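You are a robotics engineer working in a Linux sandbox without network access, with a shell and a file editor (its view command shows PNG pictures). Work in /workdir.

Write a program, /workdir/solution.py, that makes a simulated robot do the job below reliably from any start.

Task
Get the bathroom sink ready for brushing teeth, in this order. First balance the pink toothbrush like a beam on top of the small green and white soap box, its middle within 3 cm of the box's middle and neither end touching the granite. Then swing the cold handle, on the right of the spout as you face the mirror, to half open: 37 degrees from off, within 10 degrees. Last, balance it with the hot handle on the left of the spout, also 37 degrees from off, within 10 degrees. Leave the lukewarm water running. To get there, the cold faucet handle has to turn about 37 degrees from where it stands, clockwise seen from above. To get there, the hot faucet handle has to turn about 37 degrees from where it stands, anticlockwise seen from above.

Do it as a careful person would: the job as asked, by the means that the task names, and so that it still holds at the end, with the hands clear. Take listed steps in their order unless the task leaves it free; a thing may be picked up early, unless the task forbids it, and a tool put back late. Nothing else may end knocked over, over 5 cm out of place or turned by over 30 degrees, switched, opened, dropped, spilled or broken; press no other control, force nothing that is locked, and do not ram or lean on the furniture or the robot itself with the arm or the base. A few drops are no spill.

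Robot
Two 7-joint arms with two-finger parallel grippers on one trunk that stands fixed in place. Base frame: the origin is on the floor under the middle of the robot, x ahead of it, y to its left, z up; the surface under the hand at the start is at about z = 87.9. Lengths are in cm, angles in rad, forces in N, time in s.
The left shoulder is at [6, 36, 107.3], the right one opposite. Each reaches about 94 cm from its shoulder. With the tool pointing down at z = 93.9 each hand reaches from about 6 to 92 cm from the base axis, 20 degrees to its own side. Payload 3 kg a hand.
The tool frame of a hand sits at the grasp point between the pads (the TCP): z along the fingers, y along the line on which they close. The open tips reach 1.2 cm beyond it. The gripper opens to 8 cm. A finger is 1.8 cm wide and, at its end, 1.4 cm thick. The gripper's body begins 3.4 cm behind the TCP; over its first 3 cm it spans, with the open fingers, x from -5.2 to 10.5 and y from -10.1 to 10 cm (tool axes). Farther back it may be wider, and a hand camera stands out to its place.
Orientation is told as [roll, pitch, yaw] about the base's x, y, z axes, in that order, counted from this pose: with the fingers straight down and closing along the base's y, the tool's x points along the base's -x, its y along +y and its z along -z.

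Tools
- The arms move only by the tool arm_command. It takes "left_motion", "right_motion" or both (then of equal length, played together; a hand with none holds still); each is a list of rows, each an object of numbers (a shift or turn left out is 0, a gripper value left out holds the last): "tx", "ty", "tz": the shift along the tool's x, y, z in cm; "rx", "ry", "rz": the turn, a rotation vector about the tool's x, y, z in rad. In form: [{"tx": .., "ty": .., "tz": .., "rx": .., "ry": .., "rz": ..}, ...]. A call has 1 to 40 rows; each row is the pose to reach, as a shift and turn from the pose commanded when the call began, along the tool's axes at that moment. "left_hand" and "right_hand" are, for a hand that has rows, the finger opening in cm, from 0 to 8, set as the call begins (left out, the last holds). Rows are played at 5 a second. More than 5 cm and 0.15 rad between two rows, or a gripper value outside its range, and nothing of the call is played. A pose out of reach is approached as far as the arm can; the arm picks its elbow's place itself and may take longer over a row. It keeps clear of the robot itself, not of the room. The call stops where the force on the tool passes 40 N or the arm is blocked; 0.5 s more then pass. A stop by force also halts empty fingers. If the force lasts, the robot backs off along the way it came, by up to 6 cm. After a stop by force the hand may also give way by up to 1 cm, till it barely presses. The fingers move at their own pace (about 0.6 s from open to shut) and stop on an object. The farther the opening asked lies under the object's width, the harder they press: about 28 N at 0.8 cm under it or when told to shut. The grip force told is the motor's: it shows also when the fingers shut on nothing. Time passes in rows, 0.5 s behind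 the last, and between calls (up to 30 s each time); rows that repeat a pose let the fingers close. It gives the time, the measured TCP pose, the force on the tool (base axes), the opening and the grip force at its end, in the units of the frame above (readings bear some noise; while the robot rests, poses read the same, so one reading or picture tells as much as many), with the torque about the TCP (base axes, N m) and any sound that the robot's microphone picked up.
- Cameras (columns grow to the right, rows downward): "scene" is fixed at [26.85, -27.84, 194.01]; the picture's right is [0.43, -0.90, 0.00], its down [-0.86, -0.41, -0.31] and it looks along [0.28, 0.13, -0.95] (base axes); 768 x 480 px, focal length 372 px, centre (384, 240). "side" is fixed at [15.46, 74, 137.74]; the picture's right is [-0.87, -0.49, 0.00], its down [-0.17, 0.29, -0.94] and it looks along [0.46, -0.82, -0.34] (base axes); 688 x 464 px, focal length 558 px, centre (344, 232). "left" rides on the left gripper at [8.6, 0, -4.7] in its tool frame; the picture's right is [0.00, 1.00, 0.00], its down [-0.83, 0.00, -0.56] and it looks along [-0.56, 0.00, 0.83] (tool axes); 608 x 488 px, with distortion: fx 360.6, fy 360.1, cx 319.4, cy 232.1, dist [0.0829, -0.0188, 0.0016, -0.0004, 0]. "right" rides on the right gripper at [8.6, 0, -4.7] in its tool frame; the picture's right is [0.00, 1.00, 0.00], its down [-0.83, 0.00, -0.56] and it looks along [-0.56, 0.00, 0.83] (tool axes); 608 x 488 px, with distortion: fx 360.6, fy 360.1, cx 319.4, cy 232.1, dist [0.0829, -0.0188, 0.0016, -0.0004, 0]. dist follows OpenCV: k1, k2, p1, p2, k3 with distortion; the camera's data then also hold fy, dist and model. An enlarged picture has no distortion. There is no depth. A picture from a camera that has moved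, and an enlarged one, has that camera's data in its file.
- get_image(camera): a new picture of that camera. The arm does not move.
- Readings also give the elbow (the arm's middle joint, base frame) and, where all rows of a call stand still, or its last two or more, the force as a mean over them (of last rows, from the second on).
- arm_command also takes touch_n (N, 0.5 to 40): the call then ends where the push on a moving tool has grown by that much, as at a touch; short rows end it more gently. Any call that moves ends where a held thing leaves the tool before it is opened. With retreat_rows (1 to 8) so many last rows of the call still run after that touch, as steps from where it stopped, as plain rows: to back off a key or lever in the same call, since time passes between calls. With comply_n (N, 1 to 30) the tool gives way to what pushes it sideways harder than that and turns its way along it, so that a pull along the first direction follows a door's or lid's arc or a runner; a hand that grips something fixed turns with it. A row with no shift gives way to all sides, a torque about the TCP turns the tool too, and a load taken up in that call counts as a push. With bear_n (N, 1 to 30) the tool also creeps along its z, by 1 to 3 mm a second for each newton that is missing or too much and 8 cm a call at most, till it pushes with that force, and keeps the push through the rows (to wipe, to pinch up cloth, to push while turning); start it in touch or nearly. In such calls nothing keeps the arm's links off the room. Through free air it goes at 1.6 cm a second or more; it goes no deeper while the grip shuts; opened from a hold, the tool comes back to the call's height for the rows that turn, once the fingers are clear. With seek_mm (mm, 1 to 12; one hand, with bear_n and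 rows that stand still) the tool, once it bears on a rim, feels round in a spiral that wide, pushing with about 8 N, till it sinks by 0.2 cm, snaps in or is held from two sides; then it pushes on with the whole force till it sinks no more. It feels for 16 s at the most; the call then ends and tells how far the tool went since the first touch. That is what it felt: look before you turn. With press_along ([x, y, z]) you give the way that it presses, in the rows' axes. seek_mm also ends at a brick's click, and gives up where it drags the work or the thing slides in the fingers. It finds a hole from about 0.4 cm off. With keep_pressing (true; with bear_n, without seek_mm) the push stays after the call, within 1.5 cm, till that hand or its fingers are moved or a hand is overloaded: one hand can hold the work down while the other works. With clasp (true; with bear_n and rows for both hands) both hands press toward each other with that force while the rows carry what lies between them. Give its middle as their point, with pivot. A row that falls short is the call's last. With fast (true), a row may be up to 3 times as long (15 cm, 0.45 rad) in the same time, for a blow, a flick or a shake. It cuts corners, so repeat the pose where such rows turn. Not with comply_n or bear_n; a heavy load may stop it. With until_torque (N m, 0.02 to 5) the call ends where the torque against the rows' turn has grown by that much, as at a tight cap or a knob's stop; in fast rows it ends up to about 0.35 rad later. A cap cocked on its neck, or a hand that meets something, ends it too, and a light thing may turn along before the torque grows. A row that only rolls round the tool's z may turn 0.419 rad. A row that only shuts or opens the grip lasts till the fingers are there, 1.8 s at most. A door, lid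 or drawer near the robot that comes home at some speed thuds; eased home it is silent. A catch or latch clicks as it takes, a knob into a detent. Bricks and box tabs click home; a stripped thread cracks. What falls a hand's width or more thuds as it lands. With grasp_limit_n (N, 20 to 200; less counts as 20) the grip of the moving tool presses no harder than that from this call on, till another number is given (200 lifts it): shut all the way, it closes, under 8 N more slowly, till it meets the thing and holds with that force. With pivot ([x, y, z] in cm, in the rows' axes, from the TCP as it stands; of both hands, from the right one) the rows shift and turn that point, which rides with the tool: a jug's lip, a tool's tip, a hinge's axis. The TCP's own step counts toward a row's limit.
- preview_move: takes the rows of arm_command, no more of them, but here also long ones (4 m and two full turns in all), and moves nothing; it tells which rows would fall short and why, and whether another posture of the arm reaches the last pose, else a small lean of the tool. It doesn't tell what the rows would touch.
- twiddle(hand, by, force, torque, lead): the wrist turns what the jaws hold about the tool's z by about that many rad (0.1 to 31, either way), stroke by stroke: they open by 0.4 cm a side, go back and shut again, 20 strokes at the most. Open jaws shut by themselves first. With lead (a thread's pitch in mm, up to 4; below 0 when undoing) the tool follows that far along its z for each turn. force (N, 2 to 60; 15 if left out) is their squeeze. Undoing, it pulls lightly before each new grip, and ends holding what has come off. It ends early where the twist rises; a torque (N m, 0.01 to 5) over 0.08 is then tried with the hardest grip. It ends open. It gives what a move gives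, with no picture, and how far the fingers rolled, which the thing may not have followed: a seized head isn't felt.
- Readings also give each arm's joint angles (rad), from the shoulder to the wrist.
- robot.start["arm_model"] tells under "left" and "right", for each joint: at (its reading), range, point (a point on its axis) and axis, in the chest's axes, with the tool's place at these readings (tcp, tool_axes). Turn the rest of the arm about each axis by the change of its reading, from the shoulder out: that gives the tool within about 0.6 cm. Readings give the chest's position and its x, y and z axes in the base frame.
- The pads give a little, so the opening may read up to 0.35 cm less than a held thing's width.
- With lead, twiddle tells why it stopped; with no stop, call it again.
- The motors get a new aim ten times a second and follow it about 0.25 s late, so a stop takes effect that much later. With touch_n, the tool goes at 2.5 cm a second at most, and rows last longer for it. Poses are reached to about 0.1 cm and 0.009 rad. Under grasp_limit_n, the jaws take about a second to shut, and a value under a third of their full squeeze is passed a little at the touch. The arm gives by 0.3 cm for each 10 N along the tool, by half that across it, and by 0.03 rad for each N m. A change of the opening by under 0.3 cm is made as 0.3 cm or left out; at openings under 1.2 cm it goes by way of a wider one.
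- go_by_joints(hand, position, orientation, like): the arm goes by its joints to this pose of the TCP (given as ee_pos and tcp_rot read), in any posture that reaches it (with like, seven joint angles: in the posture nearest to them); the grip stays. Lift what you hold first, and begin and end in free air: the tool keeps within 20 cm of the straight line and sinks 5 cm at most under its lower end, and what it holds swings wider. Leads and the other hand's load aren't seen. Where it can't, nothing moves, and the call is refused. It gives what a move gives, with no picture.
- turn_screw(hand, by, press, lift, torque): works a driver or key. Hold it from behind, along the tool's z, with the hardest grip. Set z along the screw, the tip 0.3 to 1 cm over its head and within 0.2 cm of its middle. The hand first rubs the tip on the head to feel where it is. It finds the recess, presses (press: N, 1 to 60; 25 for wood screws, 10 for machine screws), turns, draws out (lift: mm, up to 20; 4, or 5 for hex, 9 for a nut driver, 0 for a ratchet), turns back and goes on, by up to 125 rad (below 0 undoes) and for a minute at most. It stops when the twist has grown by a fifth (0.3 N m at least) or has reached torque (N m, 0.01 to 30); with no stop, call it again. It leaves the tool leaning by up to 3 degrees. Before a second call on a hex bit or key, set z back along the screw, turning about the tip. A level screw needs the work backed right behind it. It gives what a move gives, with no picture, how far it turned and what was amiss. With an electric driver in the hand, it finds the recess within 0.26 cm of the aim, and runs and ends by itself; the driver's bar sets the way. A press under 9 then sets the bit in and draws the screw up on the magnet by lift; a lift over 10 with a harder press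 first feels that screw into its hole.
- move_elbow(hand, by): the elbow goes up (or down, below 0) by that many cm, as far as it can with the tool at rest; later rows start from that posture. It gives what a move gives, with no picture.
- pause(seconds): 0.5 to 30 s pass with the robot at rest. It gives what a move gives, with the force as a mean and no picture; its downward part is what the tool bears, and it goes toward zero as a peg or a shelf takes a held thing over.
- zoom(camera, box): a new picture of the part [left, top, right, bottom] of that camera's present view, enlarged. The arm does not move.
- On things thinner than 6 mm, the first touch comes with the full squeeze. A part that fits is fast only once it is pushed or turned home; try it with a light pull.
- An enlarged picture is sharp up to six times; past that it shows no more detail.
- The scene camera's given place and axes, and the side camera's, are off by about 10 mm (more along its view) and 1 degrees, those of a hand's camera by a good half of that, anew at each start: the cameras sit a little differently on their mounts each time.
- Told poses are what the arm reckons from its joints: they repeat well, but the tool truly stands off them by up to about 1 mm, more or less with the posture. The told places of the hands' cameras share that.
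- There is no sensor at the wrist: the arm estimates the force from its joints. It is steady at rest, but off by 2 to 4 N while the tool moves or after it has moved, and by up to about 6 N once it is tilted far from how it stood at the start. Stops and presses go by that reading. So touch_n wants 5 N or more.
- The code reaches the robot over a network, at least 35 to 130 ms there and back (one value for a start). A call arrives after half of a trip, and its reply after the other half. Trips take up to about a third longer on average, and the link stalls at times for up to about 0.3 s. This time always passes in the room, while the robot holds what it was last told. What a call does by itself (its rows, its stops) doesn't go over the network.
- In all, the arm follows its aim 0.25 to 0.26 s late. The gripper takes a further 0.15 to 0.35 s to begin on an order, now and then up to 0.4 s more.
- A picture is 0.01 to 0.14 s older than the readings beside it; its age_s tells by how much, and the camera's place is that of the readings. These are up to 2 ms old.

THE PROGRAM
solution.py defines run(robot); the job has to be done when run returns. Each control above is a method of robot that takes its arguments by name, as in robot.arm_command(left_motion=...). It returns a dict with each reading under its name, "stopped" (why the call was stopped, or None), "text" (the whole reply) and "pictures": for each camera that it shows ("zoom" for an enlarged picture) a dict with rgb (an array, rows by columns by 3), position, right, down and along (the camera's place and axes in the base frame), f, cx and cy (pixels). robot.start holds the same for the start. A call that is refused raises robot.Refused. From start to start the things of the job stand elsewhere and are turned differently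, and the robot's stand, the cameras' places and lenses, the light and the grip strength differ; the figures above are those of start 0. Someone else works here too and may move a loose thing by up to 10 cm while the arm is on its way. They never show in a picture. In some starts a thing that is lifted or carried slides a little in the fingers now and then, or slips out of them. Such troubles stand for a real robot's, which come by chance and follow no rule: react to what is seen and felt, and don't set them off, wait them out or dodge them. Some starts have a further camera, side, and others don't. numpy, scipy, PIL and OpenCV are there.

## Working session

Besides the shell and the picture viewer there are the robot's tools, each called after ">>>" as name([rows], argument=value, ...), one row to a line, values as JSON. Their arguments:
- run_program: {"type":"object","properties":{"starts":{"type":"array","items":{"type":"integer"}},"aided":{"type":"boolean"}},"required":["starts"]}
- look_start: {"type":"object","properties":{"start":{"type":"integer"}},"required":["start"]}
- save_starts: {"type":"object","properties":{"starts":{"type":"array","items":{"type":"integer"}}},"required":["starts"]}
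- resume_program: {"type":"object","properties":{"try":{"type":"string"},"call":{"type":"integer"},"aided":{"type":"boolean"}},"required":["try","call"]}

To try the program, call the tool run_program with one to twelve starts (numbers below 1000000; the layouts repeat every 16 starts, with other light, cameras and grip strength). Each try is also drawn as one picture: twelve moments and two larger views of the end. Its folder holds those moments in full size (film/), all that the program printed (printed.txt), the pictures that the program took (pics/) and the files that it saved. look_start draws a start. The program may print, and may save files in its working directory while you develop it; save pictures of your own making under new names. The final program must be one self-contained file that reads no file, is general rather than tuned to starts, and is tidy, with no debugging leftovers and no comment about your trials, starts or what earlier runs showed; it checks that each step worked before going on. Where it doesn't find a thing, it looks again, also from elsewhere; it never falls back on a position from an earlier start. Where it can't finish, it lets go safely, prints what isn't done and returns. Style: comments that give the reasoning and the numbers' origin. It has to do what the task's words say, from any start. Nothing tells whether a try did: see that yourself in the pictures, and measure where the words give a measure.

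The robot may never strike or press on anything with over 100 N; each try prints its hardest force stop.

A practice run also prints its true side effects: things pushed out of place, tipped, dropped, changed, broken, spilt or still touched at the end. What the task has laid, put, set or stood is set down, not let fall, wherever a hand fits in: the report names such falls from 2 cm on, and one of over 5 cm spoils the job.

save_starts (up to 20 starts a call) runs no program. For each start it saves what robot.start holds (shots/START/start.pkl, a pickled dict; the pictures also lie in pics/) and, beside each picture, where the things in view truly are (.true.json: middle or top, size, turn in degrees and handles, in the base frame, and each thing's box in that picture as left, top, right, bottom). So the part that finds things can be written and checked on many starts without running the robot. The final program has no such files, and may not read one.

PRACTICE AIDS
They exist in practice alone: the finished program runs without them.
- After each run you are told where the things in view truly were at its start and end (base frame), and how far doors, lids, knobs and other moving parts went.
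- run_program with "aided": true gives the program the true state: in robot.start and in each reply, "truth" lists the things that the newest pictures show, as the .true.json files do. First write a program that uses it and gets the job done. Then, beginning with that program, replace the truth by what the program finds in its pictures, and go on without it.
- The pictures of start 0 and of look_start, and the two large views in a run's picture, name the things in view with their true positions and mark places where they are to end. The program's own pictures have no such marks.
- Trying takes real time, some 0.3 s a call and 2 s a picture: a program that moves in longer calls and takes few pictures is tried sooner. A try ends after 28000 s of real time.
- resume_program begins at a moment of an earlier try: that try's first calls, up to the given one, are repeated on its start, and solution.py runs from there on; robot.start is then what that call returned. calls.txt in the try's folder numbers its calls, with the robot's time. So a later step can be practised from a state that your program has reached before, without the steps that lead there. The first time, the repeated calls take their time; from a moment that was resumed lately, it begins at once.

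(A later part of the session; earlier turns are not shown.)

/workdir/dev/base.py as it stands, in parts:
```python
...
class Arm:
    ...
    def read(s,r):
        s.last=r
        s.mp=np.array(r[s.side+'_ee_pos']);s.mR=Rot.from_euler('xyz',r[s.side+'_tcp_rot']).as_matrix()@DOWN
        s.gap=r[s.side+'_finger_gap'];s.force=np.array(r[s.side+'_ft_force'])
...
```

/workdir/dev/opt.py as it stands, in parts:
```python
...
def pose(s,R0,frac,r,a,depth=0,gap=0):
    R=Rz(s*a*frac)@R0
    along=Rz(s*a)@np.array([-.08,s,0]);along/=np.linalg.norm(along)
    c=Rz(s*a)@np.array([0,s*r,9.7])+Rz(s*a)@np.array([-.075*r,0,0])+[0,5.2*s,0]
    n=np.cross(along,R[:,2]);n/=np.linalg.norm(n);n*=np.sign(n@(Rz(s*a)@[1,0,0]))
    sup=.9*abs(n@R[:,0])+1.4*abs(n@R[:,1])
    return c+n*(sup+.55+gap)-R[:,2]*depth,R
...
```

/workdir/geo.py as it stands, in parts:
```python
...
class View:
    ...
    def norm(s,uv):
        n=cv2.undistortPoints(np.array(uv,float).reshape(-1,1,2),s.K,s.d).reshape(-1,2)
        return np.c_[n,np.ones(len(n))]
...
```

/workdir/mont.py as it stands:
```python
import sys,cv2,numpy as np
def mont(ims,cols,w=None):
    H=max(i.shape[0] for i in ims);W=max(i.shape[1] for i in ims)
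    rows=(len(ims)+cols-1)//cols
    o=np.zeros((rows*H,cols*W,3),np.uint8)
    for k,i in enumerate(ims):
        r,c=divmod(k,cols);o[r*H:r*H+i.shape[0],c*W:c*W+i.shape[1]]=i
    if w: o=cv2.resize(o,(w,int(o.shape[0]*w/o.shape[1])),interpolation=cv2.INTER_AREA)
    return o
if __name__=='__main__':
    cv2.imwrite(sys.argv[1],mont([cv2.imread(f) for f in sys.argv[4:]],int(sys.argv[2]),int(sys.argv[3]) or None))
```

>>> run_program(starts=[3,4,7,9,15,13,14,0], aided=true)

```text
start 3: the program ran to its end; ended at 25 s after 28 calls; force stops 0; side effects: none; picture: runs/008_start3/film.png
truly, at the start (base frame, cm): pink toothbrush middle [41.7, -46.4, 88.6], turned 180.0 degrees; bar soap box middle [74.3, -40.7, 89.5], turned -30.0 degrees; cold faucet handle middle [77.7, 16.2, 94.4], turned to 0.0 degrees (shut 0.0, open 75.0); hot faucet handle middle [77.7, 28.9, 94.4], turned to 0.0 degrees (shut 0.0, open 75.0); blue soap pump middle [74.7, 7.1, 107.2], slid to -0.0 (shut 0.0, open 1.3); tall plastic cup middle [71.5, -12.6, 96.3], turned -125.0 degrees; orange washcloth middle [43.5, -17.3, 89.0], its own corners [[52.5, -7.1, 88.2], [50.9, -6.8, 88.7], [50.9, -6.5, 89.3], [52.6, -8.7, 89.7]], 27% lying open; mini hair clip jaw middle [56.5, -9.3, 88.4], turned to -0.0 degrees (shut 0.0, open 55.0); mini hair clip middle [56.9, -9.4, 88.4], turned -110.0 degrees; mini hair clip jaw middle [60.0, -14.0, 88.4], turned to -0.0 degrees (shut 0.0, open 55.0); mini hair clip middle [60.0, -14.4, 88.4], turned -170.0 degrees; lilac soap pump middle [78.4, -2.1, 104.4], slid to -0.0 (shut 0.0, open 1.3); sink drain lift rod middle [80.9, 22.6, 95.1], slid to -0.0 (shut 0.0, open 2.4); blue soap bottle middle [75.2, 6.5, 96.1], turned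 -145.0 degrees; wipes tub lid middle [55.7, 62.7, 109.4], turned to -0.0 degrees (shut 0.0, open 120.0); bathroom spray middle [66.3, 55.0, 100.9], turned -30.0 degrees
truly, at the end (base frame, cm): pink toothbrush middle [41.7, -46.4, 88.6], turned 180.0 degrees; bar soap box middle [74.3, -40.7, 89.5], turned -30.0 degrees; cold faucet handle middle [77.7, 16.2, 94.4], turned to 0.0 degrees (shut 0.0, open 75.0); hot faucet handle middle [77.7, 28.9, 94.4], turned to 0.0 degrees (shut 0.0, open 75.0); blue soap pump middle [74.7, 7.1, 107.2], slid to -0.0 (shut 0.0, open 1.3); lilac soap pump middle [78.4, -2.1, 104.4], slid to -0.0 (shut 0.0, open 1.3); paper towel roll middle [63.4, -61.4, 102.3], turned 180.0 degrees; sink drain lift rod middle [80.9, 22.6, 95.1], slid to -0.0 (shut 0.0, open 2.4); blue soap bottle middle [75.2, 6.5, 96.1], turned -145.0 degrees; tall plastic cup middle [71.5, -12.6, 96.3], turned -125.0 degrees; paper towel stand middle [63.4, -61.4, 104.0], turned -145.0 degrees; mini hair clip middle [60.0, -14.4, 88.4], turned -170.0 degrees; mini hair clip jaw middle [60.0, -14.0, 88.4], turned to -0.0 degrees (shut 0.0, open 55.0); orange washcloth middle [43.5, -17.3, 89.0], its own corners [[52.5, -7.1, 88.2], [50.9, -6.8, 88.7], [50.9, -6.5, 89.3], [52.6, -8.7, 89.7]], 27% lying open; lilac soap bottle middle [79.0, -2.6, 94.7], turned -130.0 degrees; mini hair clip middle [56.9, -9.4, 88.4], turned -110.0 degrees
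truly, parts that move: cold faucet handle turns from 0 (shut) to 75 (open) degrees: 0 at the start, 0 to 0 on the way, 0 at the end; hot faucet handle turns from 0 (shut) to 75 (open) degrees: 0 at the start, 0 to 0 on the way, 0 at the end; blue soap pump slides from 0 (shut) to 13 (open) mm: -0 at the start, -0 to -0 on the way, -0 at the end; mini hair clip jaw turns from 0 (shut) to 55 (open) degrees: -0 at the start, -0 to -0 on the way, -0 at the end; mini hair clip jaw turns from 0 (shut) to 55 (open) degrees: -0 at the start, -0 to -0 on the way, -0 at the end; lilac soap pump slides from 0 (shut) to 13 (open) mm: -0 at the start, -0 to -0 on the way, -0 at the end; sink drain lift rod slides from 0 (shut) to 24 (open) mm: -0 at the start, -0 to -0 on the way, -0 at the end; wipes tub lid turns from 0 (shut) to 120 (open) degrees: -0 at the start, -0 to -0 on the way, -0 at the end
{'stopped': None, 'text': 'right hand would fall short: row 1 (row 1: joint 4 at its end (1 is at the shoulder); short by 3.4 cm and 0.035 rad; another posture of the arm reaches the last pose)', 'right hand would fall short': 'row 1 (row 1: joint 4 at its end (1 is at the shoulder); short by 3.4 cm and 0.035 rad; another posture of the arm reaches the last pose)'}
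{'stopped': None, 'text': 'every row is in reach', 'every row is in reach': ''}

start 4: the program ran to its end; ended at 27 s after 28 calls; force stops 0; side effects: none; picture: runs/008_start4/film.png
truly, at the start (base frame, cm): pink toothbrush middle [42.8, -34.6, 88.6], turned 180.0 degrees; bar soap box middle [62.4, -35.5, 89.5], turned -172.0 degrees; cold faucet handle middle [77.7, 16.2, 94.4], turned to 0.0 degrees (shut 0.0, open 75.0); hot faucet handle middle [77.7, 28.9, 94.4], turned to 0.0 degrees (shut 0.0, open 75.0); bathroom spray trigger middle [64.4, 51.7, 108.7], turned to -0.0 degrees (shut 0.0, open 22.0); mini hair clip jaw middle [56.5, -9.3, 88.4], turned to -0.0 degrees (shut 0.0, open 55.0); orange washcloth middle [43.5, -17.3, 89.0], its own corners [[52.5, -7.1, 88.2], [50.9, -6.8, 88.7], [50.9, -6.5, 89.3], [52.6, -8.7, 89.7]], 27% lying open; mini hair clip middle [56.9, -9.4, 88.4], turned -110.0 degrees; mini hair clip jaw middle [60.0, -14.0, 88.4], turned to -0.0 degrees (shut 0.0, open 55.0); mini hair clip middle [60.0, -14.4, 88.4], turned -170.0 degrees; tall plastic cup middle [71.5, -12.6, 96.3], turned -125.0 degrees; lilac soap pump middle [78.4, -2.1, 104.4], slid to -0.0 (shut 0.0, open 1.3); blue soap pump middle [74.7, 7.1, 107.2], slid to -0.0 (shut 0.0, open 1.3); bathroom spray middle [66.3, 55.0, 100.9], turned -30.0 degrees; wipes tub middle [55.8, 62.7, 98.4], turned -80.0 degrees; lilac soap bottle middle [79.0, -2.6, 94.7], turned -130.0 degrees
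truly, at the end (base frame, cm): pink toothbrush middle [42.8, -34.6, 88.6], turned 180.0 degrees; bar soap box middle [62.4, -35.5, 89.5], turned -172.0 degrees; cold faucet handle middle [77.7, 16.2, 94.4], turned to 0.0 degrees (shut 0.0, open 75.0); hot faucet handle middle [77.7, 28.9, 94.4], turned to 0.0 degrees (shut 0.0, open 75.0); bathroom spray trigger middle [64.4, 51.7, 108.7], turned to -0.0 degrees (shut 0.0, open 22.0); blue soap pump middle [74.7, 7.1, 107.2], slid to -0.0 (shut 0.0, open 1.3); paper towel roll middle [63.4, -61.4, 102.3], turned 180.0 degrees; sink drain lift rod middle [80.9, 22.6, 95.1], slid to -0.0 (shut 0.0, open 2.4); wipes tub lid middle [55.7, 62.7, 109.4], turned to -0.0 degrees (shut 0.0, open 120.0); tall plastic cup middle [71.5, -12.6, 96.3], turned -125.0 degrees; bathroom spray middle [66.3, 55.0, 100.9], turned -30.0 degrees; blue soap bottle middle [75.2, 6.5, 96.1], turned -145.0 degrees; lilac soap pump middle [78.4, -2.1, 104.4], slid to -0.0 (shut 0.0, open 1.3); paper towel stand middle [63.4, -61.4, 104.0], turned -145.0 degrees; mini hair clip middle [60.0, -14.4, 88.4], turned -170.0 degrees; mini hair clip jaw middle [60.0, -14.0, 88.4], turned to -0.0 degrees (shut 0.0, open 55.0)
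truly, parts that move: cold faucet handle turns from 0 (shut) to 75 (open) degrees: 0 at the start, 0 to 0 on the way, 0 at the end; hot faucet handle turns from 0 (shut) to 75 (open) degrees: 0 at the start, 0 to 0 on the way, 0 at the end; bathroom spray trigger turns from 0 (shut) to 22 (open) degrees: -0 at the start, -0 to -0 on the way, -0 at the end; mini hair clip jaw turns from 0 (shut) to 55 (open) degrees: -0 at the start, -0 to -0 on the way, -0 at the end; mini hair clip jaw turns from 0 (shut) to 55 (open) degrees: -0 at the start, -0 to -0 on the way, -0 at the end; lilac soap pump slides from 0 (shut) to 13 (open) mm: -0 at the start, -0 to -0 on the way, -0 at the end; blue soap pump slides from 0 (shut) to 13 (open) mm: -0 at the start, -0 to -0 on the way, -0 at the end; glass spray trigger turns from 0 (shut) to 22 (open) degrees: -0 at the start, -0 to -0 on the way, -0 at the end
{'stopped': None, 'text': "right hand would fall short: row 1 (row 1: the arm would meet the robot's body; short by 4.7 cm and 0.052 rad; another posture of the arm reaches the last pose)", 'right hand would fall short': "row 1 (row 1: the arm would meet the robot's body; short by 4.7 cm and 0.052 rad; another posture of the arm reaches the last pose)"}
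{'stopped': None, 'text': 'every row is in reach', 'every row is in reach': ''}

start 7: the program ran to its end; ended at 26 s after 28 calls; force stops 0; side effects: none; picture: runs/008_start7/film.png
truly, at the start (base frame, cm): pink toothbrush middle [34.5, -48.0, 88.6], turned 180.0 degrees; bar soap box middle [62.3, -37.5, 89.5], turned 46.0 degrees; cold faucet handle middle [67.7, 16.2, 94.4], turned to 0.0 degrees (shut 0.0, open 75.0); hot faucet handle middle [67.7, 29.0, 94.4], turned to 0.0 degrees (shut 0.0, open 75.0); lilac soap pump middle [68.4, -2.1, 104.4], slid to -0.0 (shut 0.0, open 1.3); tall plastic cup middle [61.5, -12.6, 96.3], turned -125.0 degrees; blue soap pump middle [64.7, 7.1, 107.2], slid to -0.0 (shut 0.0, open 1.3); sink drain lift rod middle [70.9, 22.6, 95.1], slid to -0.0 (shut 0.0, open 2.4); lilac soap bottle middle [69.0, -2.6, 94.7], turned -130.0 degrees; bathroom spray trigger middle [54.4, 51.8, 108.7], turned to -0.0 degrees (shut 0.0, open 22.0); blue soap bottle middle [65.2, 6.5, 96.1], turned -145.0 degrees; glass spray trigger middle [66.2, 56.4, 111.5], turned to -0.0 degrees (shut 0.0, open 22.0); bathroom spray middle [56.3, 55.0, 100.9], turned -30.0 degrees; glass spray middle [67.4, 60.0, 102.3], turned -20.0 degrees; orange washcloth middle [33.5, -17.3, 89.0], its own corners [[42.5, -7.1, 88.2], [40.9, -6.8, 88.7], [40.9, -6.5, 89.3], [42.6, -8.7, 89.7]], 27% lying open; wipes tub middle [45.8, 62.7, 98.4], turned -80.0 degrees
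truly, at the end (base frame, cm): pink toothbrush middle [34.5, -48.0, 88.6], turned 180.0 degrees; bar soap box middle [62.3, -37.5, 89.5], turned 46.0 degrees; cold faucet handle middle [67.7, 16.2, 94.4], turned to 0.0 degrees (shut 0.0, open 75.0); hot faucet handle middle [67.7, 29.0, 94.4], turned to 0.0 degrees (shut 0.0, open 75.0); blue soap pump middle [64.7, 7.1, 107.2], slid to -0.0 (shut 0.0, open 1.3); paper towel roll middle [53.4, -61.4, 102.3], turned 180.0 degrees; bathroom spray trigger middle [54.4, 51.8, 108.7], turned to -0.0 degrees (shut 0.0, open 22.0); lilac soap pump middle [68.4, -2.1, 104.4], slid to -0.0 (shut 0.0, open 1.3); sink drain lift rod middle [70.9, 22.6, 95.1], slid to -0.0 (shut 0.0, open 2.4); blue soap bottle middle [65.2, 6.5, 96.1], turned -145.0 degrees; tall plastic cup middle [61.5, -12.6, 96.3], turned -125.0 degrees; paper towel stand middle [53.4, -61.4, 104.0], turned -145.0 degrees; glass spray trigger middle [66.2, 56.4, 111.5], turned to -0.0 degrees (shut 0.0, open 22.0); mini hair clip middle [50.0, -14.4, 88.4], turned -170.0 degrees; mini hair clip jaw middle [50.0, -14.0, 88.4], turned to -0.0 degrees (shut 0.0, open 55.0); orange washcloth middle [33.5, -17.3, 89.0], its own corners [[42.5, -7.1, 88.2], [40.9, -6.8, 88.7], [40.9, -6.5, 89.3], [42.6, -8.7, 89.7]], 27% lying open
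truly, parts that move: cold faucet handle turns from 0 (shut) to 75 (open) degrees: 0 at the start, 0 to 0 on the way, 0 at the end; hot faucet handle turns from 0 (shut) to 75 (open) degrees: 0 at the start, 0 to 0 on the way, 0 at the end; lilac soap pump slides from 0 (shut) to 13 (open) mm: -0 at the start, -0 to -0 on the way, -0 at the end; blue soap pump slides from 0 (shut) to 13 (open) mm: -0 at the start, -0 to -0 on the way, -0 at the end; sink drain lift rod slides from 0 (shut) to 24 (open) mm: -0 at the start, -0 to -0 on the way, -0 at the end; bathroom spray trigger turns from 0 (shut) to 22 (open) degrees: -0 at the start, -0 to -0 on the way, -0 at the end; glass spray trigger turns from 0 (shut) to 22 (open) degrees: -0 at the start, -0 to -0 on the way, -0 at the end; mini hair clip jaw turns from 0 (shut) to 55 (open) degrees: -0 at the start, -0 to -0 on the way, -0 at the end
{'stopped': None, 'text': 'right hand would fall short: row 1 (row 1: joint 2, 4 at its end (1 is at the shoulder); short by 3.6 cm and 0.035 rad; another posture of the arm reaches the last pose)', 'right hand would fall short': 'row 1 (row 1: joint 2, 4 at its end (1 is at the shoulder); short by 3.6 cm and 0.035 rad; another posture of the arm reaches the last pose)'}
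{'stopped': None, 'text': 'every row is in reach', 'every row is in reach': ''}

start 9: the program ran to its end; ended at 27 s after 28 calls; force stops 0; side effects: none; picture: runs/008_start9/film.png
truly, at the start (base frame, cm): pink toothbrush middle [43.3, -31.2, 88.6], turned 180.0 degrees; bar soap box middle [67.0, -37.6, 89.5], turned 113.0 degrees; cold faucet handle middle [77.7, 16.2, 94.4], turned to 0.0 degrees (shut 0.0, open 75.0); hot faucet handle middle [77.7, 28.9, 94.4], turned to 0.0 degrees (shut 0.0, open 75.0); tall plastic cup middle [71.5, -12.6, 96.3], turned -125.0 degrees; mini hair clip middle [60.0, -14.4, 88.4], turned -170.0 degrees; mini hair clip jaw middle [60.0, -14.0, 88.4], turned to -0.0 degrees (shut 0.0, open 55.0); lilac soap pump middle [78.4, -2.1, 104.4], slid to -0.0 (shut 0.0, open 1.3); bathroom spray trigger middle [64.4, 51.7, 108.7], turned to -0.0 degrees (shut 0.0, open 22.0); mini hair clip middle [56.9, -9.4, 88.4], turned -110.0 degrees; mini hair clip jaw middle [56.5, -9.3, 88.4], turned to -0.0 degrees (shut 0.0, open 55.0); orange washcloth middle [43.5, -17.3, 89.0], its own corners [[52.5, -7.1, 88.2], [50.9, -6.8, 88.7], [50.9, -6.5, 89.3], [52.6, -8.7, 89.7]], 27% lying open; blue soap pump middle [74.7, 7.1, 107.2], slid to -0.0 (shut 0.0, open 1.3); lilac soap bottle middle [79.0, -2.6, 94.7], turned -130.0 degrees; bathroom spray middle [66.3, 55.0, 100.9], turned -30.0 degrees; blue soap bottle middle [75.2, 6.5, 96.1], turned -145.0 degrees
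truly, at the end (base frame, cm): pink toothbrush middle [43.3, -31.2, 88.6], turned 180.0 degrees; bar soap box middle [67.0, -37.6, 89.5], turned 113.0 degrees; cold faucet handle middle [77.7, 16.2, 94.4], turned to 0.0 degrees (shut 0.0, open 75.0); hot faucet handle middle [77.7, 28.9, 94.4], turned to 0.0 degrees (shut 0.0, open 75.0); blue soap pump middle [74.7, 7.1, 107.2], slid to -0.0 (shut 0.0, open 1.3); paper towel roll middle [63.4, -61.4, 102.3], turned 180.0 degrees; sink drain lift rod middle [80.9, 22.6, 95.1], slid to -0.0 (shut 0.0, open 2.4); paper towel stand middle [63.4, -61.4, 104.0], turned -145.0 degrees; lilac soap pump middle [78.4, -2.1, 104.4], slid to -0.0 (shut 0.0, open 1.3); blue soap bottle middle [75.2, 6.5, 96.1], turned -145.0 degrees; bathroom spray middle [66.3, 55.0, 100.9], turned -30.0 degrees; tall plastic cup middle [71.5, -12.6, 96.3], turned -125.0 degrees; wipes tub middle [55.8, 62.7, 98.4], turned -80.0 degrees
truly, parts that move: cold faucet handle turns from 0 (shut) to 75 (open) degrees: 0 at the start, 0 to 0 on the way, 0 at the end; hot faucet handle turns from 0 (shut) to 75 (open) degrees: 0 at the start, 0 to 0 on the way, 0 at the end; mini hair clip jaw turns from 0 (shut) to 55 (open) degrees: -0 at the start, -0 to -0 on the way, -0 at the end; lilac soap pump slides from 0 (shut) to 13 (open) mm: -0 at the start, -0 to -0 on the way, -0 at the end; bathroom spray trigger turns from 0 (shut) to 22 (open) degrees: -0 at the start, -0 to -0 on the way, -0 at the end; mini hair clip jaw turns from 0 (shut) to 55 (open) degrees: -0 at the start, -0 to -0 on the way, -0 at the end; blue soap pump slides from 0 (shut) to 13 (open) mm: -0 at the start, -0 to -0 on the way, -0 at the end; sink drain lift rod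 slides from 0 (shut) to 24 (open) mm: -0 at the start, -0 to -0 on the way, -0 at the end
{'stopped': None, 'text': "right hand would fall short: row 1 (row 1: the arm would meet the robot's body; short by 5.0 cm and 0.052 rad; another posture of the arm reaches the last pose)", 'right hand would fall short': "row 1 (row 1: the arm would meet the robot's body; short by 5.0 cm and 0.052 rad; another posture of the arm reaches the last pose)"}
{'stopped': None, 'text': 'every row is in reach', 'every row is in reach': ''}

start 15: the program ran to its end; ended at 27 s after 28 calls; force stops 0; side effects: none; picture: runs/008_start15/film.png
truly, at the start (base frame, cm): pink toothbrush middle [48.5, -38.6, 88.6], turned 180.0 degrees; bar soap box middle [70.0, -43.6, 89.5], turned 109.0 degrees; cold faucet handle middle [77.7, 16.2, 94.4], turned to 0.0 degrees (shut 0.0, open 75.0); hot faucet handle middle [77.7, 28.9, 94.4], turned to 0.0 degrees (shut 0.0, open 75.0); orange washcloth middle [43.5, -17.3, 89.0], its own corners [[52.5, -7.1, 88.2], [50.9, -6.8, 88.7], [50.9, -6.5, 89.3], [52.6, -8.7, 89.7]], 27% lying open; mini hair clip jaw middle [56.5, -9.3, 88.4], turned to -0.0 degrees (shut 0.0, open 55.0); mini hair clip middle [56.9, -9.4, 88.4], turned -110.0 degrees; mini hair clip jaw middle [60.0, -14.0, 88.4], turned to -0.0 degrees (shut 0.0, open 55.0); mini hair clip middle [60.0, -14.4, 88.4], turned -170.0 degrees; tall plastic cup middle [71.5, -12.6, 96.3], turned -125.0 degrees; bathroom spray trigger middle [64.4, 51.7, 108.7], turned to -0.0 degrees (shut 0.0, open 22.0); lilac soap pump middle [78.4, -2.1, 104.4], slid to -0.0 (shut 0.0, open 1.3); blue soap pump middle [74.7, 7.1, 107.2], slid to -0.0 (shut 0.0, open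 1.3); bathroom spray middle [66.3, 55.0, 100.9], turned -30.0 degrees; lilac soap bottle middle [79.0, -2.6, 94.7], turned -130.0 degrees; blue soap bottle middle [75.2, 6.5, 96.1], turned -145.0 degrees
truly, at the end (base frame, cm): pink toothbrush middle [48.5, -38.6, 88.6], turned 180.0 degrees; bar soap box middle [70.0, -43.6, 89.5], turned 109.0 degrees; cold faucet handle middle [77.7, 16.2, 94.4], turned to 0.0 degrees (shut 0.0, open 75.0); hot faucet handle middle [77.7, 28.9, 94.4], turned to 0.0 degrees (shut 0.0, open 75.0); blue soap pump middle [74.7, 7.1, 107.2], slid to -0.0 (shut 0.0, open 1.3); bathroom spray trigger middle [64.4, 51.7, 108.7], turned to -0.0 degrees (shut 0.0, open 22.0); paper towel roll middle [63.4, -61.4, 102.3], turned 180.0 degrees; sink drain lift rod middle [80.9, 22.6, 95.1], slid to -0.0 (shut 0.0, open 2.4); lilac soap pump middle [78.4, -2.1, 104.4], slid to -0.0 (shut 0.0, open 1.3); blue soap bottle middle [75.2, 6.5, 96.1], turned -145.0 degrees; paper towel stand middle [63.4, -61.4, 104.0], turned -145.0 degrees; tall plastic cup middle [71.5, -12.6, 96.3], turned -125.0 degrees; bathroom spray middle [66.3, 55.0, 100.9], turned -30.0 degrees; mini hair clip middle [60.0, -14.4, 88.4], turned -170.0 degrees; mini hair clip jaw middle [60.0, -14.0, 88.4], turned to -0.0 degrees (shut 0.0, open 55.0); orange washcloth middle [43.5, -17.3, 89.0], its own corners [[52.5, -7.1, 88.2], [50.9, -6.8, 88.7], [50.9, -6.5, 89.3], [52.6, -8.7, 89.7]], 27% lying open
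truly, parts that move: cold faucet handle turns from 0 (shut) to 75 (open) degrees: 0 at the start, 0 to 0 on the way, 0 at the end; hot faucet handle turns from 0 (shut) to 75 (open) degrees: 0 at the start, 0 to 0 on the way, 0 at the end; mini hair clip jaw turns from 0 (shut) to 55 (open) degrees: -0 at the start, -0 to -0 on the way, -0 at the end; mini hair clip jaw turns from 0 (shut) to 55 (open) degrees: -0 at the start, -0 to -0 on the way, -0 at the end; bathroom spray trigger turns from 0 (shut) to 22 (open) degrees: -0 at the start, -0 to -0 on the way, -0 at the end; lilac soap pump slides from 0 (shut) to 13 (open) mm: -0 at the start, -0 to -0 on the way, -0 at the end; blue soap pump slides from 0 (shut) to 13 (open) mm: -0 at the start, -0 to -0 on the way, -0 at the end; sink drain lift rod slides from 0 (shut) to 24 (open) mm: -0 at the start, -0 to -0 on the way, -0 at the end
{'stopped': None, 'text': "right hand would fall short: row 1 (row 1: the arm would meet the robot's body; short by 4.8 cm and 0.052 rad; another posture of the arm reaches the last pose)", 'right hand would fall short': "row 1 (row 1: the arm would meet the robot's body; short by 4.8 cm and 0.052 rad; another posture of the arm reaches the last pose)"}
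{'stopped': None, 'text': 'every row is in reach', 'every row is in reach': ''}

start 13: the program ran to its end; ended at 23 s after 28 calls; force stops 0; side effects: none; picture: runs/008_start13/film.png
truly, at the start (base frame, cm): pink toothbrush middle [48.0, -35.9, 88.6], turned -180.0 degrees; bar soap box middle [62.5, -19.5, 89.5], turned -77.0 degrees; cold faucet handle middle [67.7, 26.2, 94.4], turned to 0.0 degrees (shut 0.0, open 75.0); hot faucet handle middle [67.7, 39.0, 94.4], turned to 0.0 degrees (shut 0.0, open 75.0); tall plastic cup middle [61.5, -2.6, 96.3], turned -125.0 degrees; lilac soap pump middle [68.4, 7.9, 104.4], slid to -0.0 (shut 0.0, open 1.3); mini hair clip jaw middle [50.0, -4.0, 88.4], turned to -0.0 degrees (shut 0.0, open 55.0); mini hair clip middle [50.0, -4.4, 88.4], turned -170.0 degrees; mini hair clip middle [46.9, 0.6, 88.4], turned -110.0 degrees; mini hair clip jaw middle [46.5, 0.8, 88.4], turned to -0.0 degrees (shut 0.0, open 55.0); blue soap pump middle [64.7, 17.1, 107.2], slid to -0.0 (shut 0.0, open 1.3); orange washcloth middle [33.5, -7.2, 89.0], its own corners [[42.5, 2.9, 88.2], [40.9, 3.2, 88.7], [40.9, 3.5, 89.3], [42.6, 1.3, 89.7]], 27% lying open; lilac soap bottle middle [69.0, 7.4, 94.7], turned -130.0 degrees; blue soap bottle middle [65.2, 16.5, 96.1], turned -145.0 degrees; sink drain lift rod middle [70.9, 32.6, 95.1], slid to -0.0 (shut 0.0, open 2.4); bathroom spray middle [56.2, 65.0, 100.9], turned -30.0 degrees
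truly, at the end (base frame, cm): pink toothbrush middle [48.0, -35.9, 88.6], turned -180.0 degrees; bar soap box middle [62.5, -19.5, 89.5], turned -77.0 degrees; cold faucet handle middle [67.7, 26.2, 94.4], turned to 0.0 degrees (shut 0.0, open 75.0); hot faucet handle middle [67.7, 39.0, 94.4], turned to 0.0 degrees (shut 0.0, open 75.0); blue soap pump middle [64.7, 17.1, 107.2], slid to -0.0 (shut 0.0, open 1.3); paper towel roll middle [53.4, -51.4, 102.3], turned -180.0 degrees; lilac soap pump middle [68.4, 7.9, 104.4], slid to -0.0 (shut 0.0, open 1.3); sink drain lift rod middle [70.9, 32.6, 95.1], slid to -0.0 (shut 0.0, open 2.4); blue soap bottle middle [65.2, 16.5, 96.1], turned -145.0 degrees; tall plastic cup middle [61.5, -2.6, 96.3], turned -125.0 degrees; paper towel stand middle [53.4, -51.4, 104.0], turned -145.0 degrees; mini hair clip middle [50.0, -4.4, 88.4], turned -170.0 degrees; mini hair clip jaw middle [50.0, -4.0, 88.4], turned to -0.0 degrees (shut 0.0, open 55.0); orange washcloth middle [33.5, -7.2, 89.0], its own corners [[42.5, 2.9, 88.2], [40.9, 3.2, 88.7], [40.9, 3.5, 89.3], [42.6, 1.3, 89.7]], 27% lying open; lilac soap bottle middle [69.0, 7.4, 94.7], turned -130.0 degrees; bathroom spray middle [56.2, 65.0, 100.9], turned -30.0 degrees
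truly, parts that move: cold faucet handle turns from 0 (shut) to 75 (open) degrees: 0 at the start, 0 to 0 on the way, 0 at the end; hot faucet handle turns from 0 (shut) to 75 (open) degrees: 0 at the start, 0 to 0 on the way, 0 at the end; lilac soap pump slides from 0 (shut) to 13 (open) mm: -0 at the start, -0 to -0 on the way, -0 at the end; mini hair clip jaw turns from 0 (shut) to 55 (open) degrees: -0 at the start, -0 to -0 on the way, -0 at the end; mini hair clip jaw turns from 0 (shut) to 55 (open) degrees: -0 at the start, -0 to -0 on the way, -0 at the end; blue soap pump slides from 0 (shut) to 13 (open) mm: -0 at the start, -0 to -0 on the way, -0 at the end; sink drain lift rod slides from 0 (shut) to 24 (open) mm: -0 at the start, -0 to -0 on the way, -0 at the end; mini hair clip jaw turns from 0 (shut) to 55 (open) degrees: -0 at the start, -0 to -0 on the way, -0 at the end
{'stopped': None, 'text': 'right hand would fall short: row 1 (row 1: joint 2, 4 at its end (1 is at the shoulder); short by 3.6 cm and 0.035 rad; another posture of the arm reaches the last pose)', 'right hand would fall short': 'row 1 (row 1: joint 2, 4 at its end (1 is at the shoulder); short by 3.6 cm and 0.035 rad; another posture of the arm reaches the last pose)'}
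{'stopped': None, 'text': 'every row is in reach', 'every row is in reach': ''}

start 14: the program ran to its end; ended at 25 s after 28 calls; force stops 0; side effects: none; picture: runs/008_start14/film.png
truly, at the start (base frame, cm): pink toothbrush middle [48.9, -64.3, 88.6], turned 180.0 degrees; bar soap box middle [63.5, -57.5, 89.5], turned 30.0 degrees; cold faucet handle middle [67.7, -3.8, 94.4], turned to 0.0 degrees (shut 0.0, open 75.0); hot faucet handle middle [67.7, 9.0, 94.4], turned to 0.0 degrees (shut 0.0, open 75.0); orange washcloth middle [33.5, -37.3, 89.0], its own corners [[42.5, -27.1, 88.2], [40.9, -26.8, 88.7], [40.9, -26.5, 89.3], [42.6, -28.7, 89.7]], 27% lying open; mini hair clip jaw middle [46.5, -29.2, 88.4], turned to -0.0 degrees (shut 0.0, open 55.0); mini hair clip middle [46.8, -29.4, 88.4], turned -110.0 degrees; mini hair clip jaw middle [49.9, -34.0, 88.4], turned to -0.0 degrees (shut 0.0, open 55.0); mini hair clip middle [50.0, -34.4, 88.4], turned -170.0 degrees; tall plastic cup middle [61.5, -32.6, 96.3], turned -125.0 degrees; lilac soap pump middle [68.4, -22.1, 104.4], slid to -0.0 (shut 0.0, open 1.3); blue soap pump middle [64.7, -12.9, 107.2], slid to -0.0 (shut 0.0, open 1.3); bathroom spray trigger middle [54.4, 31.8, 108.7], turned to -0.0 degrees (shut 0.0, open 22.0); lilac soap bottle middle [69.0, -22.6, 94.7], turned -130.0 degrees; blue soap bottle middle [65.2, -13.5, 96.1], turned -145.0 degrees; wipes tub lid middle [45.7, 42.7, 109.4], turned to -0.0 degrees (shut 0.0, open 120.0)
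truly, at the end (base frame, cm): pink toothbrush middle [48.9, -64.3, 88.6], turned 180.0 degrees; bar soap box middle [63.5, -57.5, 89.5], turned 30.0 degrees; cold faucet handle middle [67.7, -3.8, 94.4], turned to 0.0 degrees (shut 0.0, open 75.0); hot faucet handle middle [67.7, 9.0, 94.4], turned to 0.0 degrees (shut 0.0, open 75.0); blue soap pump middle [64.7, -12.9, 107.2], slid to -0.0 (shut 0.0, open 1.3); lilac soap pump middle [68.4, -22.1, 104.4], slid to -0.0 (shut 0.0, open 1.3); paper towel roll middle [53.4, -81.4, 102.3], turned 180.0 degrees; blue soap bottle middle [65.2, -13.5, 96.1], turned -145.0 degrees; sink drain lift rod middle [70.9, 2.6, 95.1], slid to -0.0 (shut 0.0, open 2.4); bathroom spray trigger middle [54.4, 31.8, 108.7], turned to -0.0 degrees (shut 0.0, open 22.0); tall plastic cup middle [61.5, -32.6, 96.3], turned -125.0 degrees; paper towel stand middle [53.4, -81.4, 104.0], turned -145.0 degrees; lilac soap bottle middle [69.0, -22.6, 94.7], turned -130.0 degrees; mini hair clip middle [50.0, -34.4, 88.4], turned -170.0 degrees; mini hair clip jaw middle [49.9, -34.0, 88.4], turned to -0.0 degrees (shut 0.0, open 55.0); orange washcloth middle [33.5, -37.3, 89.0], its own corners [[42.5, -27.1, 88.2], [40.9, -26.8, 88.7], [40.9, -26.5, 89.3], [42.6, -28.7, 89.7]], 27% lying open
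truly, parts that move: cold faucet handle turns from 0 (shut) to 75 (open) degrees: 0 at the start, 0 to 0 on the way, 0 at the end; hot faucet handle turns from 0 (shut) to 75 (open) degrees: 0 at the start, 0 to 0 on the way, 0 at the end; mini hair clip jaw turns from 0 (shut) to 55 (open) degrees: -0 at the start, -0 to -0 on the way, -0 at the end; mini hair clip jaw turns from 0 (shut) to 55 (open) degrees: -0 at the start, -0 to -0 on the way, -0 at the end; lilac soap pump slides from 0 (shut) to 13 (open) mm: -0 at the start, -0 to -0 on the way, -0 at the end; blue soap pump slides from 0 (shut) to 13 (open) mm: -0 at the start, -0 to -0 on the way, -0 at the end; bathroom spray trigger turns from 0 (shut) to 22 (open) degrees: -0 at the start, -0 to -0 on the way, -0 at the end; wipes tub lid turns from 0 (shut) to 120 (open) degrees: -0 at the start, -0 to -0 on the way, -0 at the end
{'stopped': None, 'text': "right hand would fall short: row 1 (row 1: the arm would meet the robot's body; short by 6.2 cm and 0.07 rad; another posture of the arm reaches the last pose)", 'right hand would fall short': "row 1 (row 1: the arm would meet the robot's body; short by 6.2 cm and 0.07 rad; another posture of the arm reaches the last pose)"}
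{'stopped': None, 'text': 'every row is in reach', 'every row is in reach': ''}

start 0: the program ran to its end; ended at 24 s after 28 calls; force stops 0; side effects: none; picture: runs/008_start0/film.png
truly, at the start (base frame, cm): pink toothbrush middle [45.1, -45.8, 88.6], turned 180.0 degrees; bar soap box middle [76.4, -39.8, 89.5], turned -61.0 degrees; cold faucet handle middle [77.7, 16.2, 94.4], turned to 0.0 degrees (shut 0.0, open 75.0); hot faucet handle middle [77.7, 28.9, 94.4], turned to 0.0 degrees (shut 0.0, open 75.0); orange washcloth middle [43.5, -17.3, 89.0], its own corners [[52.5, -7.1, 88.2], [50.9, -6.8, 88.7], [50.9, -6.5, 89.3], [52.6, -8.7, 89.7]], 27% lying open; bathroom spray trigger middle [64.4, 51.7, 108.7], turned to -0.0 degrees (shut 0.0, open 22.0); mini hair clip middle [60.0, -14.4, 88.4], turned -170.0 degrees; mini hair clip jaw middle [60.0, -14.0, 88.4], turned to -0.0 degrees (shut 0.0, open 55.0); tall plastic cup middle [71.5, -12.6, 96.3], turned -125.0 degrees; mini hair clip jaw middle [56.5, -9.3, 88.4], turned to -0.0 degrees (shut 0.0, open 55.0); mini hair clip middle [56.9, -9.4, 88.4], turned -110.0 degrees; blue soap pump middle [74.7, 7.1, 107.2], slid to -0.0 (shut 0.0, open 1.3); lilac soap pump middle [78.4, -2.1, 104.4], slid to -0.0 (shut 0.0, open 1.3); sink drain lift rod middle [80.9, 22.6, 95.1], slid to -0.0 (shut 0.0, open 2.4); bathroom spray middle [66.3, 55.0, 100.9], turned -30.0 degrees; blue soap bottle middle [75.2, 6.5, 96.1], turned -145.0 degrees
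truly, at the end (base frame, cm): pink toothbrush middle [45.1, -45.8, 88.6], turned 180.0 degrees; bar soap box middle [76.4, -39.8, 89.5], turned -61.0 degrees; cold faucet handle middle [77.7, 16.2, 94.4], turned to 0.0 degrees (shut 0.0, open 75.0); hot faucet handle middle [77.7, 28.9, 94.4], turned to 0.0 degrees (shut 0.0, open 75.0); blue soap pump middle [74.7, 7.1, 107.2], slid to -0.0 (shut 0.0, open 1.3); paper towel roll middle [63.4, -61.4, 102.3], turned 180.0 degrees; lilac soap pump middle [78.4, -2.1, 104.4], slid to -0.0 (shut 0.0, open 1.3); bathroom spray trigger middle [64.4, 51.7, 108.7], turned to -0.0 degrees (shut 0.0, open 22.0); sink drain lift rod middle [80.9, 22.6, 95.1], slid to -0.0 (shut 0.0, open 2.4); paper towel stand middle [63.4, -61.4, 104.0], turned -145.0 degrees; blue soap bottle middle [75.2, 6.5, 96.1], turned -145.0 degrees; lilac soap bottle middle [79.0, -2.6, 94.7], turned -130.0 degrees; tall plastic cup middle [71.5, -12.6, 96.3], turned -125.0 degrees; bathroom spray middle [66.3, 55.0, 100.9], turned -30.0 degrees
truly, parts that move: cold faucet handle turns from 0 (shut) to 75 (open) degrees: 0 at the start, 0 to 0 on the way, 0 at the end; hot faucet handle turns from 0 (shut) to 75 (open) degrees: 0 at the start, 0 to 0 on the way, 0 at the end; bathroom spray trigger turns from 0 (shut) to 22 (open) degrees: -0 at the start, -0 to -0 on the way, -0 at the end; mini hair clip jaw turns from 0 (shut) to 55 (open) degrees: -0 at the start, -0 to -0 on the way, -0 at the end; mini hair clip jaw turns from 0 (shut) to 55 (open) degrees: -0 at the start, -0 to -0 on the way, -0 at the end; blue soap pump slides from 0 (shut) to 13 (open) mm: -0 at the start, -0 to -0 on the way, -0 at the end; lilac soap pump slides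 from 0 (shut) to 13 (open) mm: -0 at the start, -0 to -0 on the way, -0 at the end; sink drain lift rod slides from 0 (shut) to 24 (open) mm: -0 at the start, -0 to -0 on the way, -0 at the end
{'stopped': None, 'text': 'right hand would fall short: row 1 (row 1: joint 2, 4 at its end (1 is at the shoulder); short by 3.3 cm and 0.035 rad; another posture of the arm reaches the last pose)', 'right hand would fall short': 'row 1 (row 1: joint 2, 4 at its end (1 is at the shoulder); short by 3.3 cm and 0.035 rad; another posture of the arm reaches the last pose)'}
{'stopped': None, 'text': 'every row is in reach', 'every row is in reach': ''}
```

```bash
cd /workdir; mkdir -p src; cat > src/00_head.py <<'E'
"""Balance the toothbrush on the soap box, then set both tap levers half open.

The right hand does the toothbrush, the left hand the levers. Every position
comes from the hand cameras. Lengths are in cm, angles in degrees unless a
name says otherwise, and positions are in the robot's base frame.
"""
import itertools
from collections import namedtuple

import cv2
import numpy as np
from scipy import ndimage
from scipy.optimize import least_squares, minimize
from scipy.spatial.transform import Rotation

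E
cat > src/10_geom.py <<'E'
UP = np.array([0.0, 0.0, 1.0])
FINGERS_DOWN = np.diag([-1.0, 1.0, -1.0])   # tool axes at roll = pitch = yaw = 0


class Unfinished(Exception):
    """A step could not be done; the message says why."""


def unit(vector):
    return np.asarray(vector, float) / np.linalg.norm(vector)


def turn(roll=0.0, pitch=0.0, yaw=0.0):
    return Rotation.from_euler('xyz', [roll, pitch, yaw], degrees=True).as_matrix()


def attitude(roll=0.0, pitch=0.0, yaw=0.0):
    """Tool axes. A negative pitch points the fingers away from the robot."""
    return turn(roll, pitch, yaw) @ FINGERS_DOWN


def hand_boxes(gap):
    """The hand as boxes (x, y and z ranges, tool frame), the six finger boxes first.

    The sizes are the data sheet's, split up after pictures of the hand.
    """
    fingers = [((-1.0, 1.0), sorted((side * gap / 2, side * (gap / 2 + thick))), span)
               for side in (-1, 1)
               for thick, span in ((1.45, (-0.8, 1.2)), (1.9, (-1.8, -0.8)), (2.7, (-3.4, -1.8)))]
    return fingers + [((-2.3, 2.3), (-10.2, 10.2), (-5.5, -3.4)),       # palm, near edge
                      ((-3.1, 3.1), (-10.2, 10.2), (-11.0, -5.5)),      # palm
                      ((-5.3, -2.8), (-1.6, 1.6), (-9.2, -4.5)),        # bump on the palm
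                      ((3.0, 11.2), (-1.8, 1.8), (-9.5, -4.5)),         # camera and stalk
                      ((-4.4, 4.4), (-10.0, 10.0), (-16.0, -11.0)),     # flange
                      ((-4.6, 4.6), (-4.6, 4.6), (-28.0, -16.0))]       # wrist


E
cat > src/20_view.py <<'E'
class View:
    """A hand-camera picture with the camera's pose."""

    def __init__(self, picture, tcp, axes, gap):
        self.rgb = picture['rgb']
        self.gray = cv2.cvtColor(self.rgb, cv2.COLOR_RGB2GRAY)
        self.lens = np.array([[picture['f'], 0, picture['cx']],
                              [0, picture.get('fy', picture['f']), picture['cy']], [0, 0, 1.0]])
        self.distortion = np.array(picture.get('dist', np.zeros(5)), float)
        left, _, right = np.linalg.svd(np.array([picture[k] for k in ('right', 'down', 'along')]).T)
        self.told = np.array(picture['position'], float), left @ right
        self.fingers = [tcp + np.array(list(itertools.product(*box))) @ axes.T
                        for box in hand_boxes(gap)[:6]]
        self.correct(np.zeros(6))

    def correct(self, mount):
        """Apply the mount's error: a shift and a rotation vector in the camera's axes."""
        place, axes = self.told
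        self.place = place + axes @ mount[:3]
        self.axes = axes @ Rotation.from_rotvec(mount[3:]).as_matrix()

    def bearings(self, pixels):
        """Directions of these pixels in the camera's own axes."""
        flat = cv2.undistortPoints(np.float64(pixels).reshape(-1, 1, 2), self.lens, self.distortion)
        return np.c_[flat.reshape(-1, 2), np.ones(len(flat))]

    def rays(self, pixels):
        return self.bearings(pixels) @ self.axes.T

    def on_level(self, pixels, z):
        """Where the pixels' rays meet the level plane at height z."""
        rays = self.rays(pixels)
        return self.place + rays * ((z - self.place[2]) / rays[:, 2:])

    def project(self, points):
        local = (points - self.place) @ self.axes
        depth = np.maximum(local[..., 2], 1e-3)
        x, y = local[..., 0] / depth, local[..., 1] / depth
        r2 = np.minimum(x * x + y * y, 2.5)     # the lens polynomial folds back far outside
        k1, k2, p1, p2, k3 = self.distortion
        gain = 1 + r2 * (k1 + r2 * (k2 + r2 * k3))
        u = x * gain + 2 * p1 * x * y + p2 * (r2 + 2 * x * x)
        v = y * gain + 2 * p2 * x * y + p1 * (r2 + 2 * y * y)
        return np.stack([u, v], -1) * np.diag(self.lens)[:2] + self.lens[:2, 2]

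    def sample(self, image, points):
        """Values of an image of this view at a 2-D array of points; 0 outside it."""
        pixels = np.clip(self.project(points), -1e3, 1e4).astype(np.float32)
        return cv2.remap(image, pixels, None, cv2.INTER_LINEAR)

    def unhidden(self):
        """1 where the picture shows the room, 0 where the fingers are in the way."""
        mask = np.ones(self.gray.shape, np.float32)
        for corners in self.fingers:
            cv2.fillConvexPoly(mask, cv2.convexHull(self.project(corners).astype(np.int32)), 0)
        return cv2.erode(mask, np.ones((15, 15)))


def matched_bearings(views):
    """For each pair of views, the bearings of the granite specks that both show."""
    sift = cv2.SIFT_create(nfeatures=2000, contrastThreshold=0.02)
    features = [sift.detectAndCompute(v.gray, v.unhidden().astype(np.uint8)) for v in views]
    pairs = []
    for (a, (keys_a, desc_a)), (b, (keys_b, desc_b)) in itertools.combinations(zip(views, features), 2):
        if min(len(keys_a), len(keys_b)) < 20:
            continue
        good = [m for m, n in cv2.BFMatcher().knnMatch(desc_a, desc_b, 2)
                if m.distance < 0.7 * n.distance]
        if len(good) >= 20:
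            pairs.append((a, b, a.bearings([keys_a[m.queryIdx].pt for m in good]),
                          b.bearings([keys_b[m.trainIdx].pt for m in good])))
    return pairs


def calibrate(views):
    """Find the camera's mount error; returns it and the matched specks as 3-D points.

    The arm's poses repeat well, so the right mount is the one that makes the
    rays of matched specks meet. It takes views turned about two axes.
    """
    pairs = matched_bearings(views)
    if len(pairs) < 3:
        raise Unfinished('the hand camera sees too little of the counter')
    told_error = np.array([0.6] * 3 + [0.01] * 3)       # data sheet: 6 mm, 0.6 degrees

    def misses(mount):
        for view in views:
            view.correct(mount)
        out = []
        for a, b, bearing_a, bearing_b in pairs:
            ray_b = bearing_b @ b.axes.T
            normal_a = np.cross(b.place - a.place, bearing_a @ a.axes.T)
            normal_b = np.cross(b.place - a.place, ray_b)
            out.append(a.lens[0, 0] * (normal_a * ray_b).sum(1)
                       / np.sqrt((normal_a ** 2 + normal_b ** 2).sum(1)))
        return np.concatenate(out)

    mount = np.zeros(6)
    for scale in (8, 4, 2, 1, 0.5, 0.5):                # pixels; false matches fade out
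        weight = 1 / (1 + (misses(mount) / scale) ** 2) / scale
        mount = least_squares(lambda m: np.r_[weight * misses(m), m / told_error],
                              mount, x_scale=told_error).x
    misses(mount)

    points = []
    for a, b, bearing_a, bearing_b in pairs:
        ray_a, ray_b, base = bearing_a @ a.axes.T, bearing_b @ b.axes.T, b.place - a.place
        normal = np.cross(ray_a, ray_b)
        size = np.maximum((normal ** 2).sum(1), 1e-9)
        on_a = a.place + ray_a * ((np.cross(base, ray_b) * normal).sum(1) / size)[:, None]
        on_b = b.place + ray_b * ((np.cross(base, ray_a) * normal).sum(1) / size)[:, None]
        points.append(on_a[(np.linalg.norm(on_a - on_b, axis=1) < 0.1) & (size > 0.01)])
    return mount, np.concatenate(points)


def stereo_points(a, b):
    """Dense 3-D points from two views taken side by side."""
    if (b.place - a.place) @ a.axes[:, 0] < 0:
        a, b = b, a
    base, focal, shifts = np.linalg.norm(b.place - a.place), 270.0, 144
    right = (b.place - a.place) / base
    down = unit(np.cross(a.axes[:, 2], right))
    # The matcher leaves its leftmost columns empty, so the frame is widened by them.
    cols, rows = np.meshgrid(np.arange(-240.0 - shifts, 220), np.arange(-180.0, 190))
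    rays = (cols[..., None] * right + rows[..., None] * down) / focal + np.cross(right, down)
    images = [v.sample(v.rgb, v.place + rays) for v in (a, b)]
    seen = [v.sample(v.unhidden(), v.place + rays) > 0.99 for v in (a, b)]
    matcher = cv2.StereoSGBM_create(0, shifts, 5, P1=400, P2=3200, disp12MaxDiff=1,
                                    uniquenessRatio=12, speckleWindowSize=120, speckleRange=1)
    shift = matcher.compute(*images) / 16
    row, col = np.nonzero((shift > 8) & seen[0])
    keep = seen[1][row, np.maximum(col - shift[row, col].astype(int), 0)]
    row, col = row[keep], col[keep]
    return a.place + rays[row, col] * (focal * base / shift[row, col])[:, None]


E
cat > dev/t.py <<'E'
import pickle,glob,sys,time
sys.path.insert(0,'/workdir')
from mont import mont
for f in sorted(glob.glob('/workdir/src/*.py')):
    exec(compile(open(f).read(),f,'exec'))
def load(d):
    L=pickle.load(open(f'/workdir/runs/{d}/log.pkl','rb'));D={}
    for l in L:
        v=View(l['pic'],l['p'],l['R'],l['gap']);v.T=l['T'];v.tag=l['tag'];v.tcp=l['p'];v.R=l['R'];D[l['tag']]=v
    return D
R8=['008_start%d'%s for s in (0,3,4,7,9,13,14,15)]
R7=['006_start1']+['007_start%d'%s for s in (0,2,5,6,8,10,11,12,13,14)]
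def save(name,ims,cols,w=2000):
    cv2.imwrite('/workdir/v/'+name,mont([np.ascontiguousarray(i[...,::-1]) if i.ndim==3 else cv2.cvtColor(i,cv2.COLOR_GRAY2BGR) for i in ims],cols,w))
def u8(a,lo,hi): return (np.clip((a-lo)/(hi-lo),0,1)*255).astype(np.uint8)
E
cat > dev/t1.py <<'E'
exec(open('/workdir/dev/t.py').read())
ims=[]
for d in R8:
    D=load(d);V=[D[k] for k in D if k[0]=='r'];t=time.time()
    m,P=calibrate([D['r00'],D['r10'],D['r20'],D['r30']]);t1=time.time()-t
    for v in V:v.correct(m)
    z=P[:,2];z0=np.median(z[abs(z-87.9)<1]);W=P[(z>89.5)&(z<97)]
    wall=D['r00'].T['cold faucet handle']['pivot'][0]+5.2
    print(d,m.round(3),len(P),round(z0,2),round(np.median(W[abs(W[:,0]-wall)<1,0])-wall,2),(abs(W[:,0]-wall)<.3).sum(),len(W),round(t1,1),end=' ')
    t=time.time();C=[stereo_points(D[f'r{k}0'],D[f'r{k}1']) for k in range(4)];print(round(time.time()-t,1))
    if d in R8[:2]+R8[5:7]:
      for c in C:
        H=np.zeros((150,200));i=((c[:,0]-15)*2).astype(int);j=((c[:,1]+90)*2).astype(int);k=(i>=0)&(i<150)&(j>=0)&(j<200)&(c[:,0]<wall-1)
        np.maximum.at(H,(i[k],j[k]),c[k,2]-84);ims.append(cv2.resize(cv2.applyColorMap(u8(H[::-1,::-1],0,30),cv2.COLORMAP_TURBO)[...,::-1],None,fx=2,fy=2,interpolation=0))
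      v=D['r30'];ims.append(cv2.resize((v.rgb*(.5+.5*v.unhidden()[...,None])).astype(np.uint8),(400,300)))
save('a.png',ims,5)
E
python3 dev/t1.py
```

```text
008_start0 [ 0.138  0.501 -0.347  0.002  0.004  0.004] 2252 87.94 -0.14 105 121 0.5 0.4
008_start3 [-0.482  0.31  -0.595 -0.01   0.002  0.001] 1755 87.96 -0.13 77 92 0.5 0.4
008_start4 [-0.05  -0.114 -0.859  0.002 -0.007 -0.001] 1933 87.98 -0.1 94 110 0.5 0.4
008_start7 [ 0.469  0.341 -0.4    0.01  -0.002 -0.003] 2051 87.97 -0.02 75 98 0.5 0.4
008_start9 [-0.459 -0.249  0.619 -0.004  0.002 -0.006] 1881 88.07 0.01 120 131 0.4 0.4
008_start13 [-0.283  0.053  0.921  0.005 -0.002  0.006] 2048 87.96 -0.14 91 113 0.5 0.4
008_start14 [ 0.095  0.102  0.094  0.004 -0.    -0.003] 2066 87.89 -0.02 109 121 0.5 0.4
008_start15 [-0.059  0.35   0.057 -0.014 -0.002  0.   ] 1929 87.69 -0.36 35 124 0.4 0.4
```

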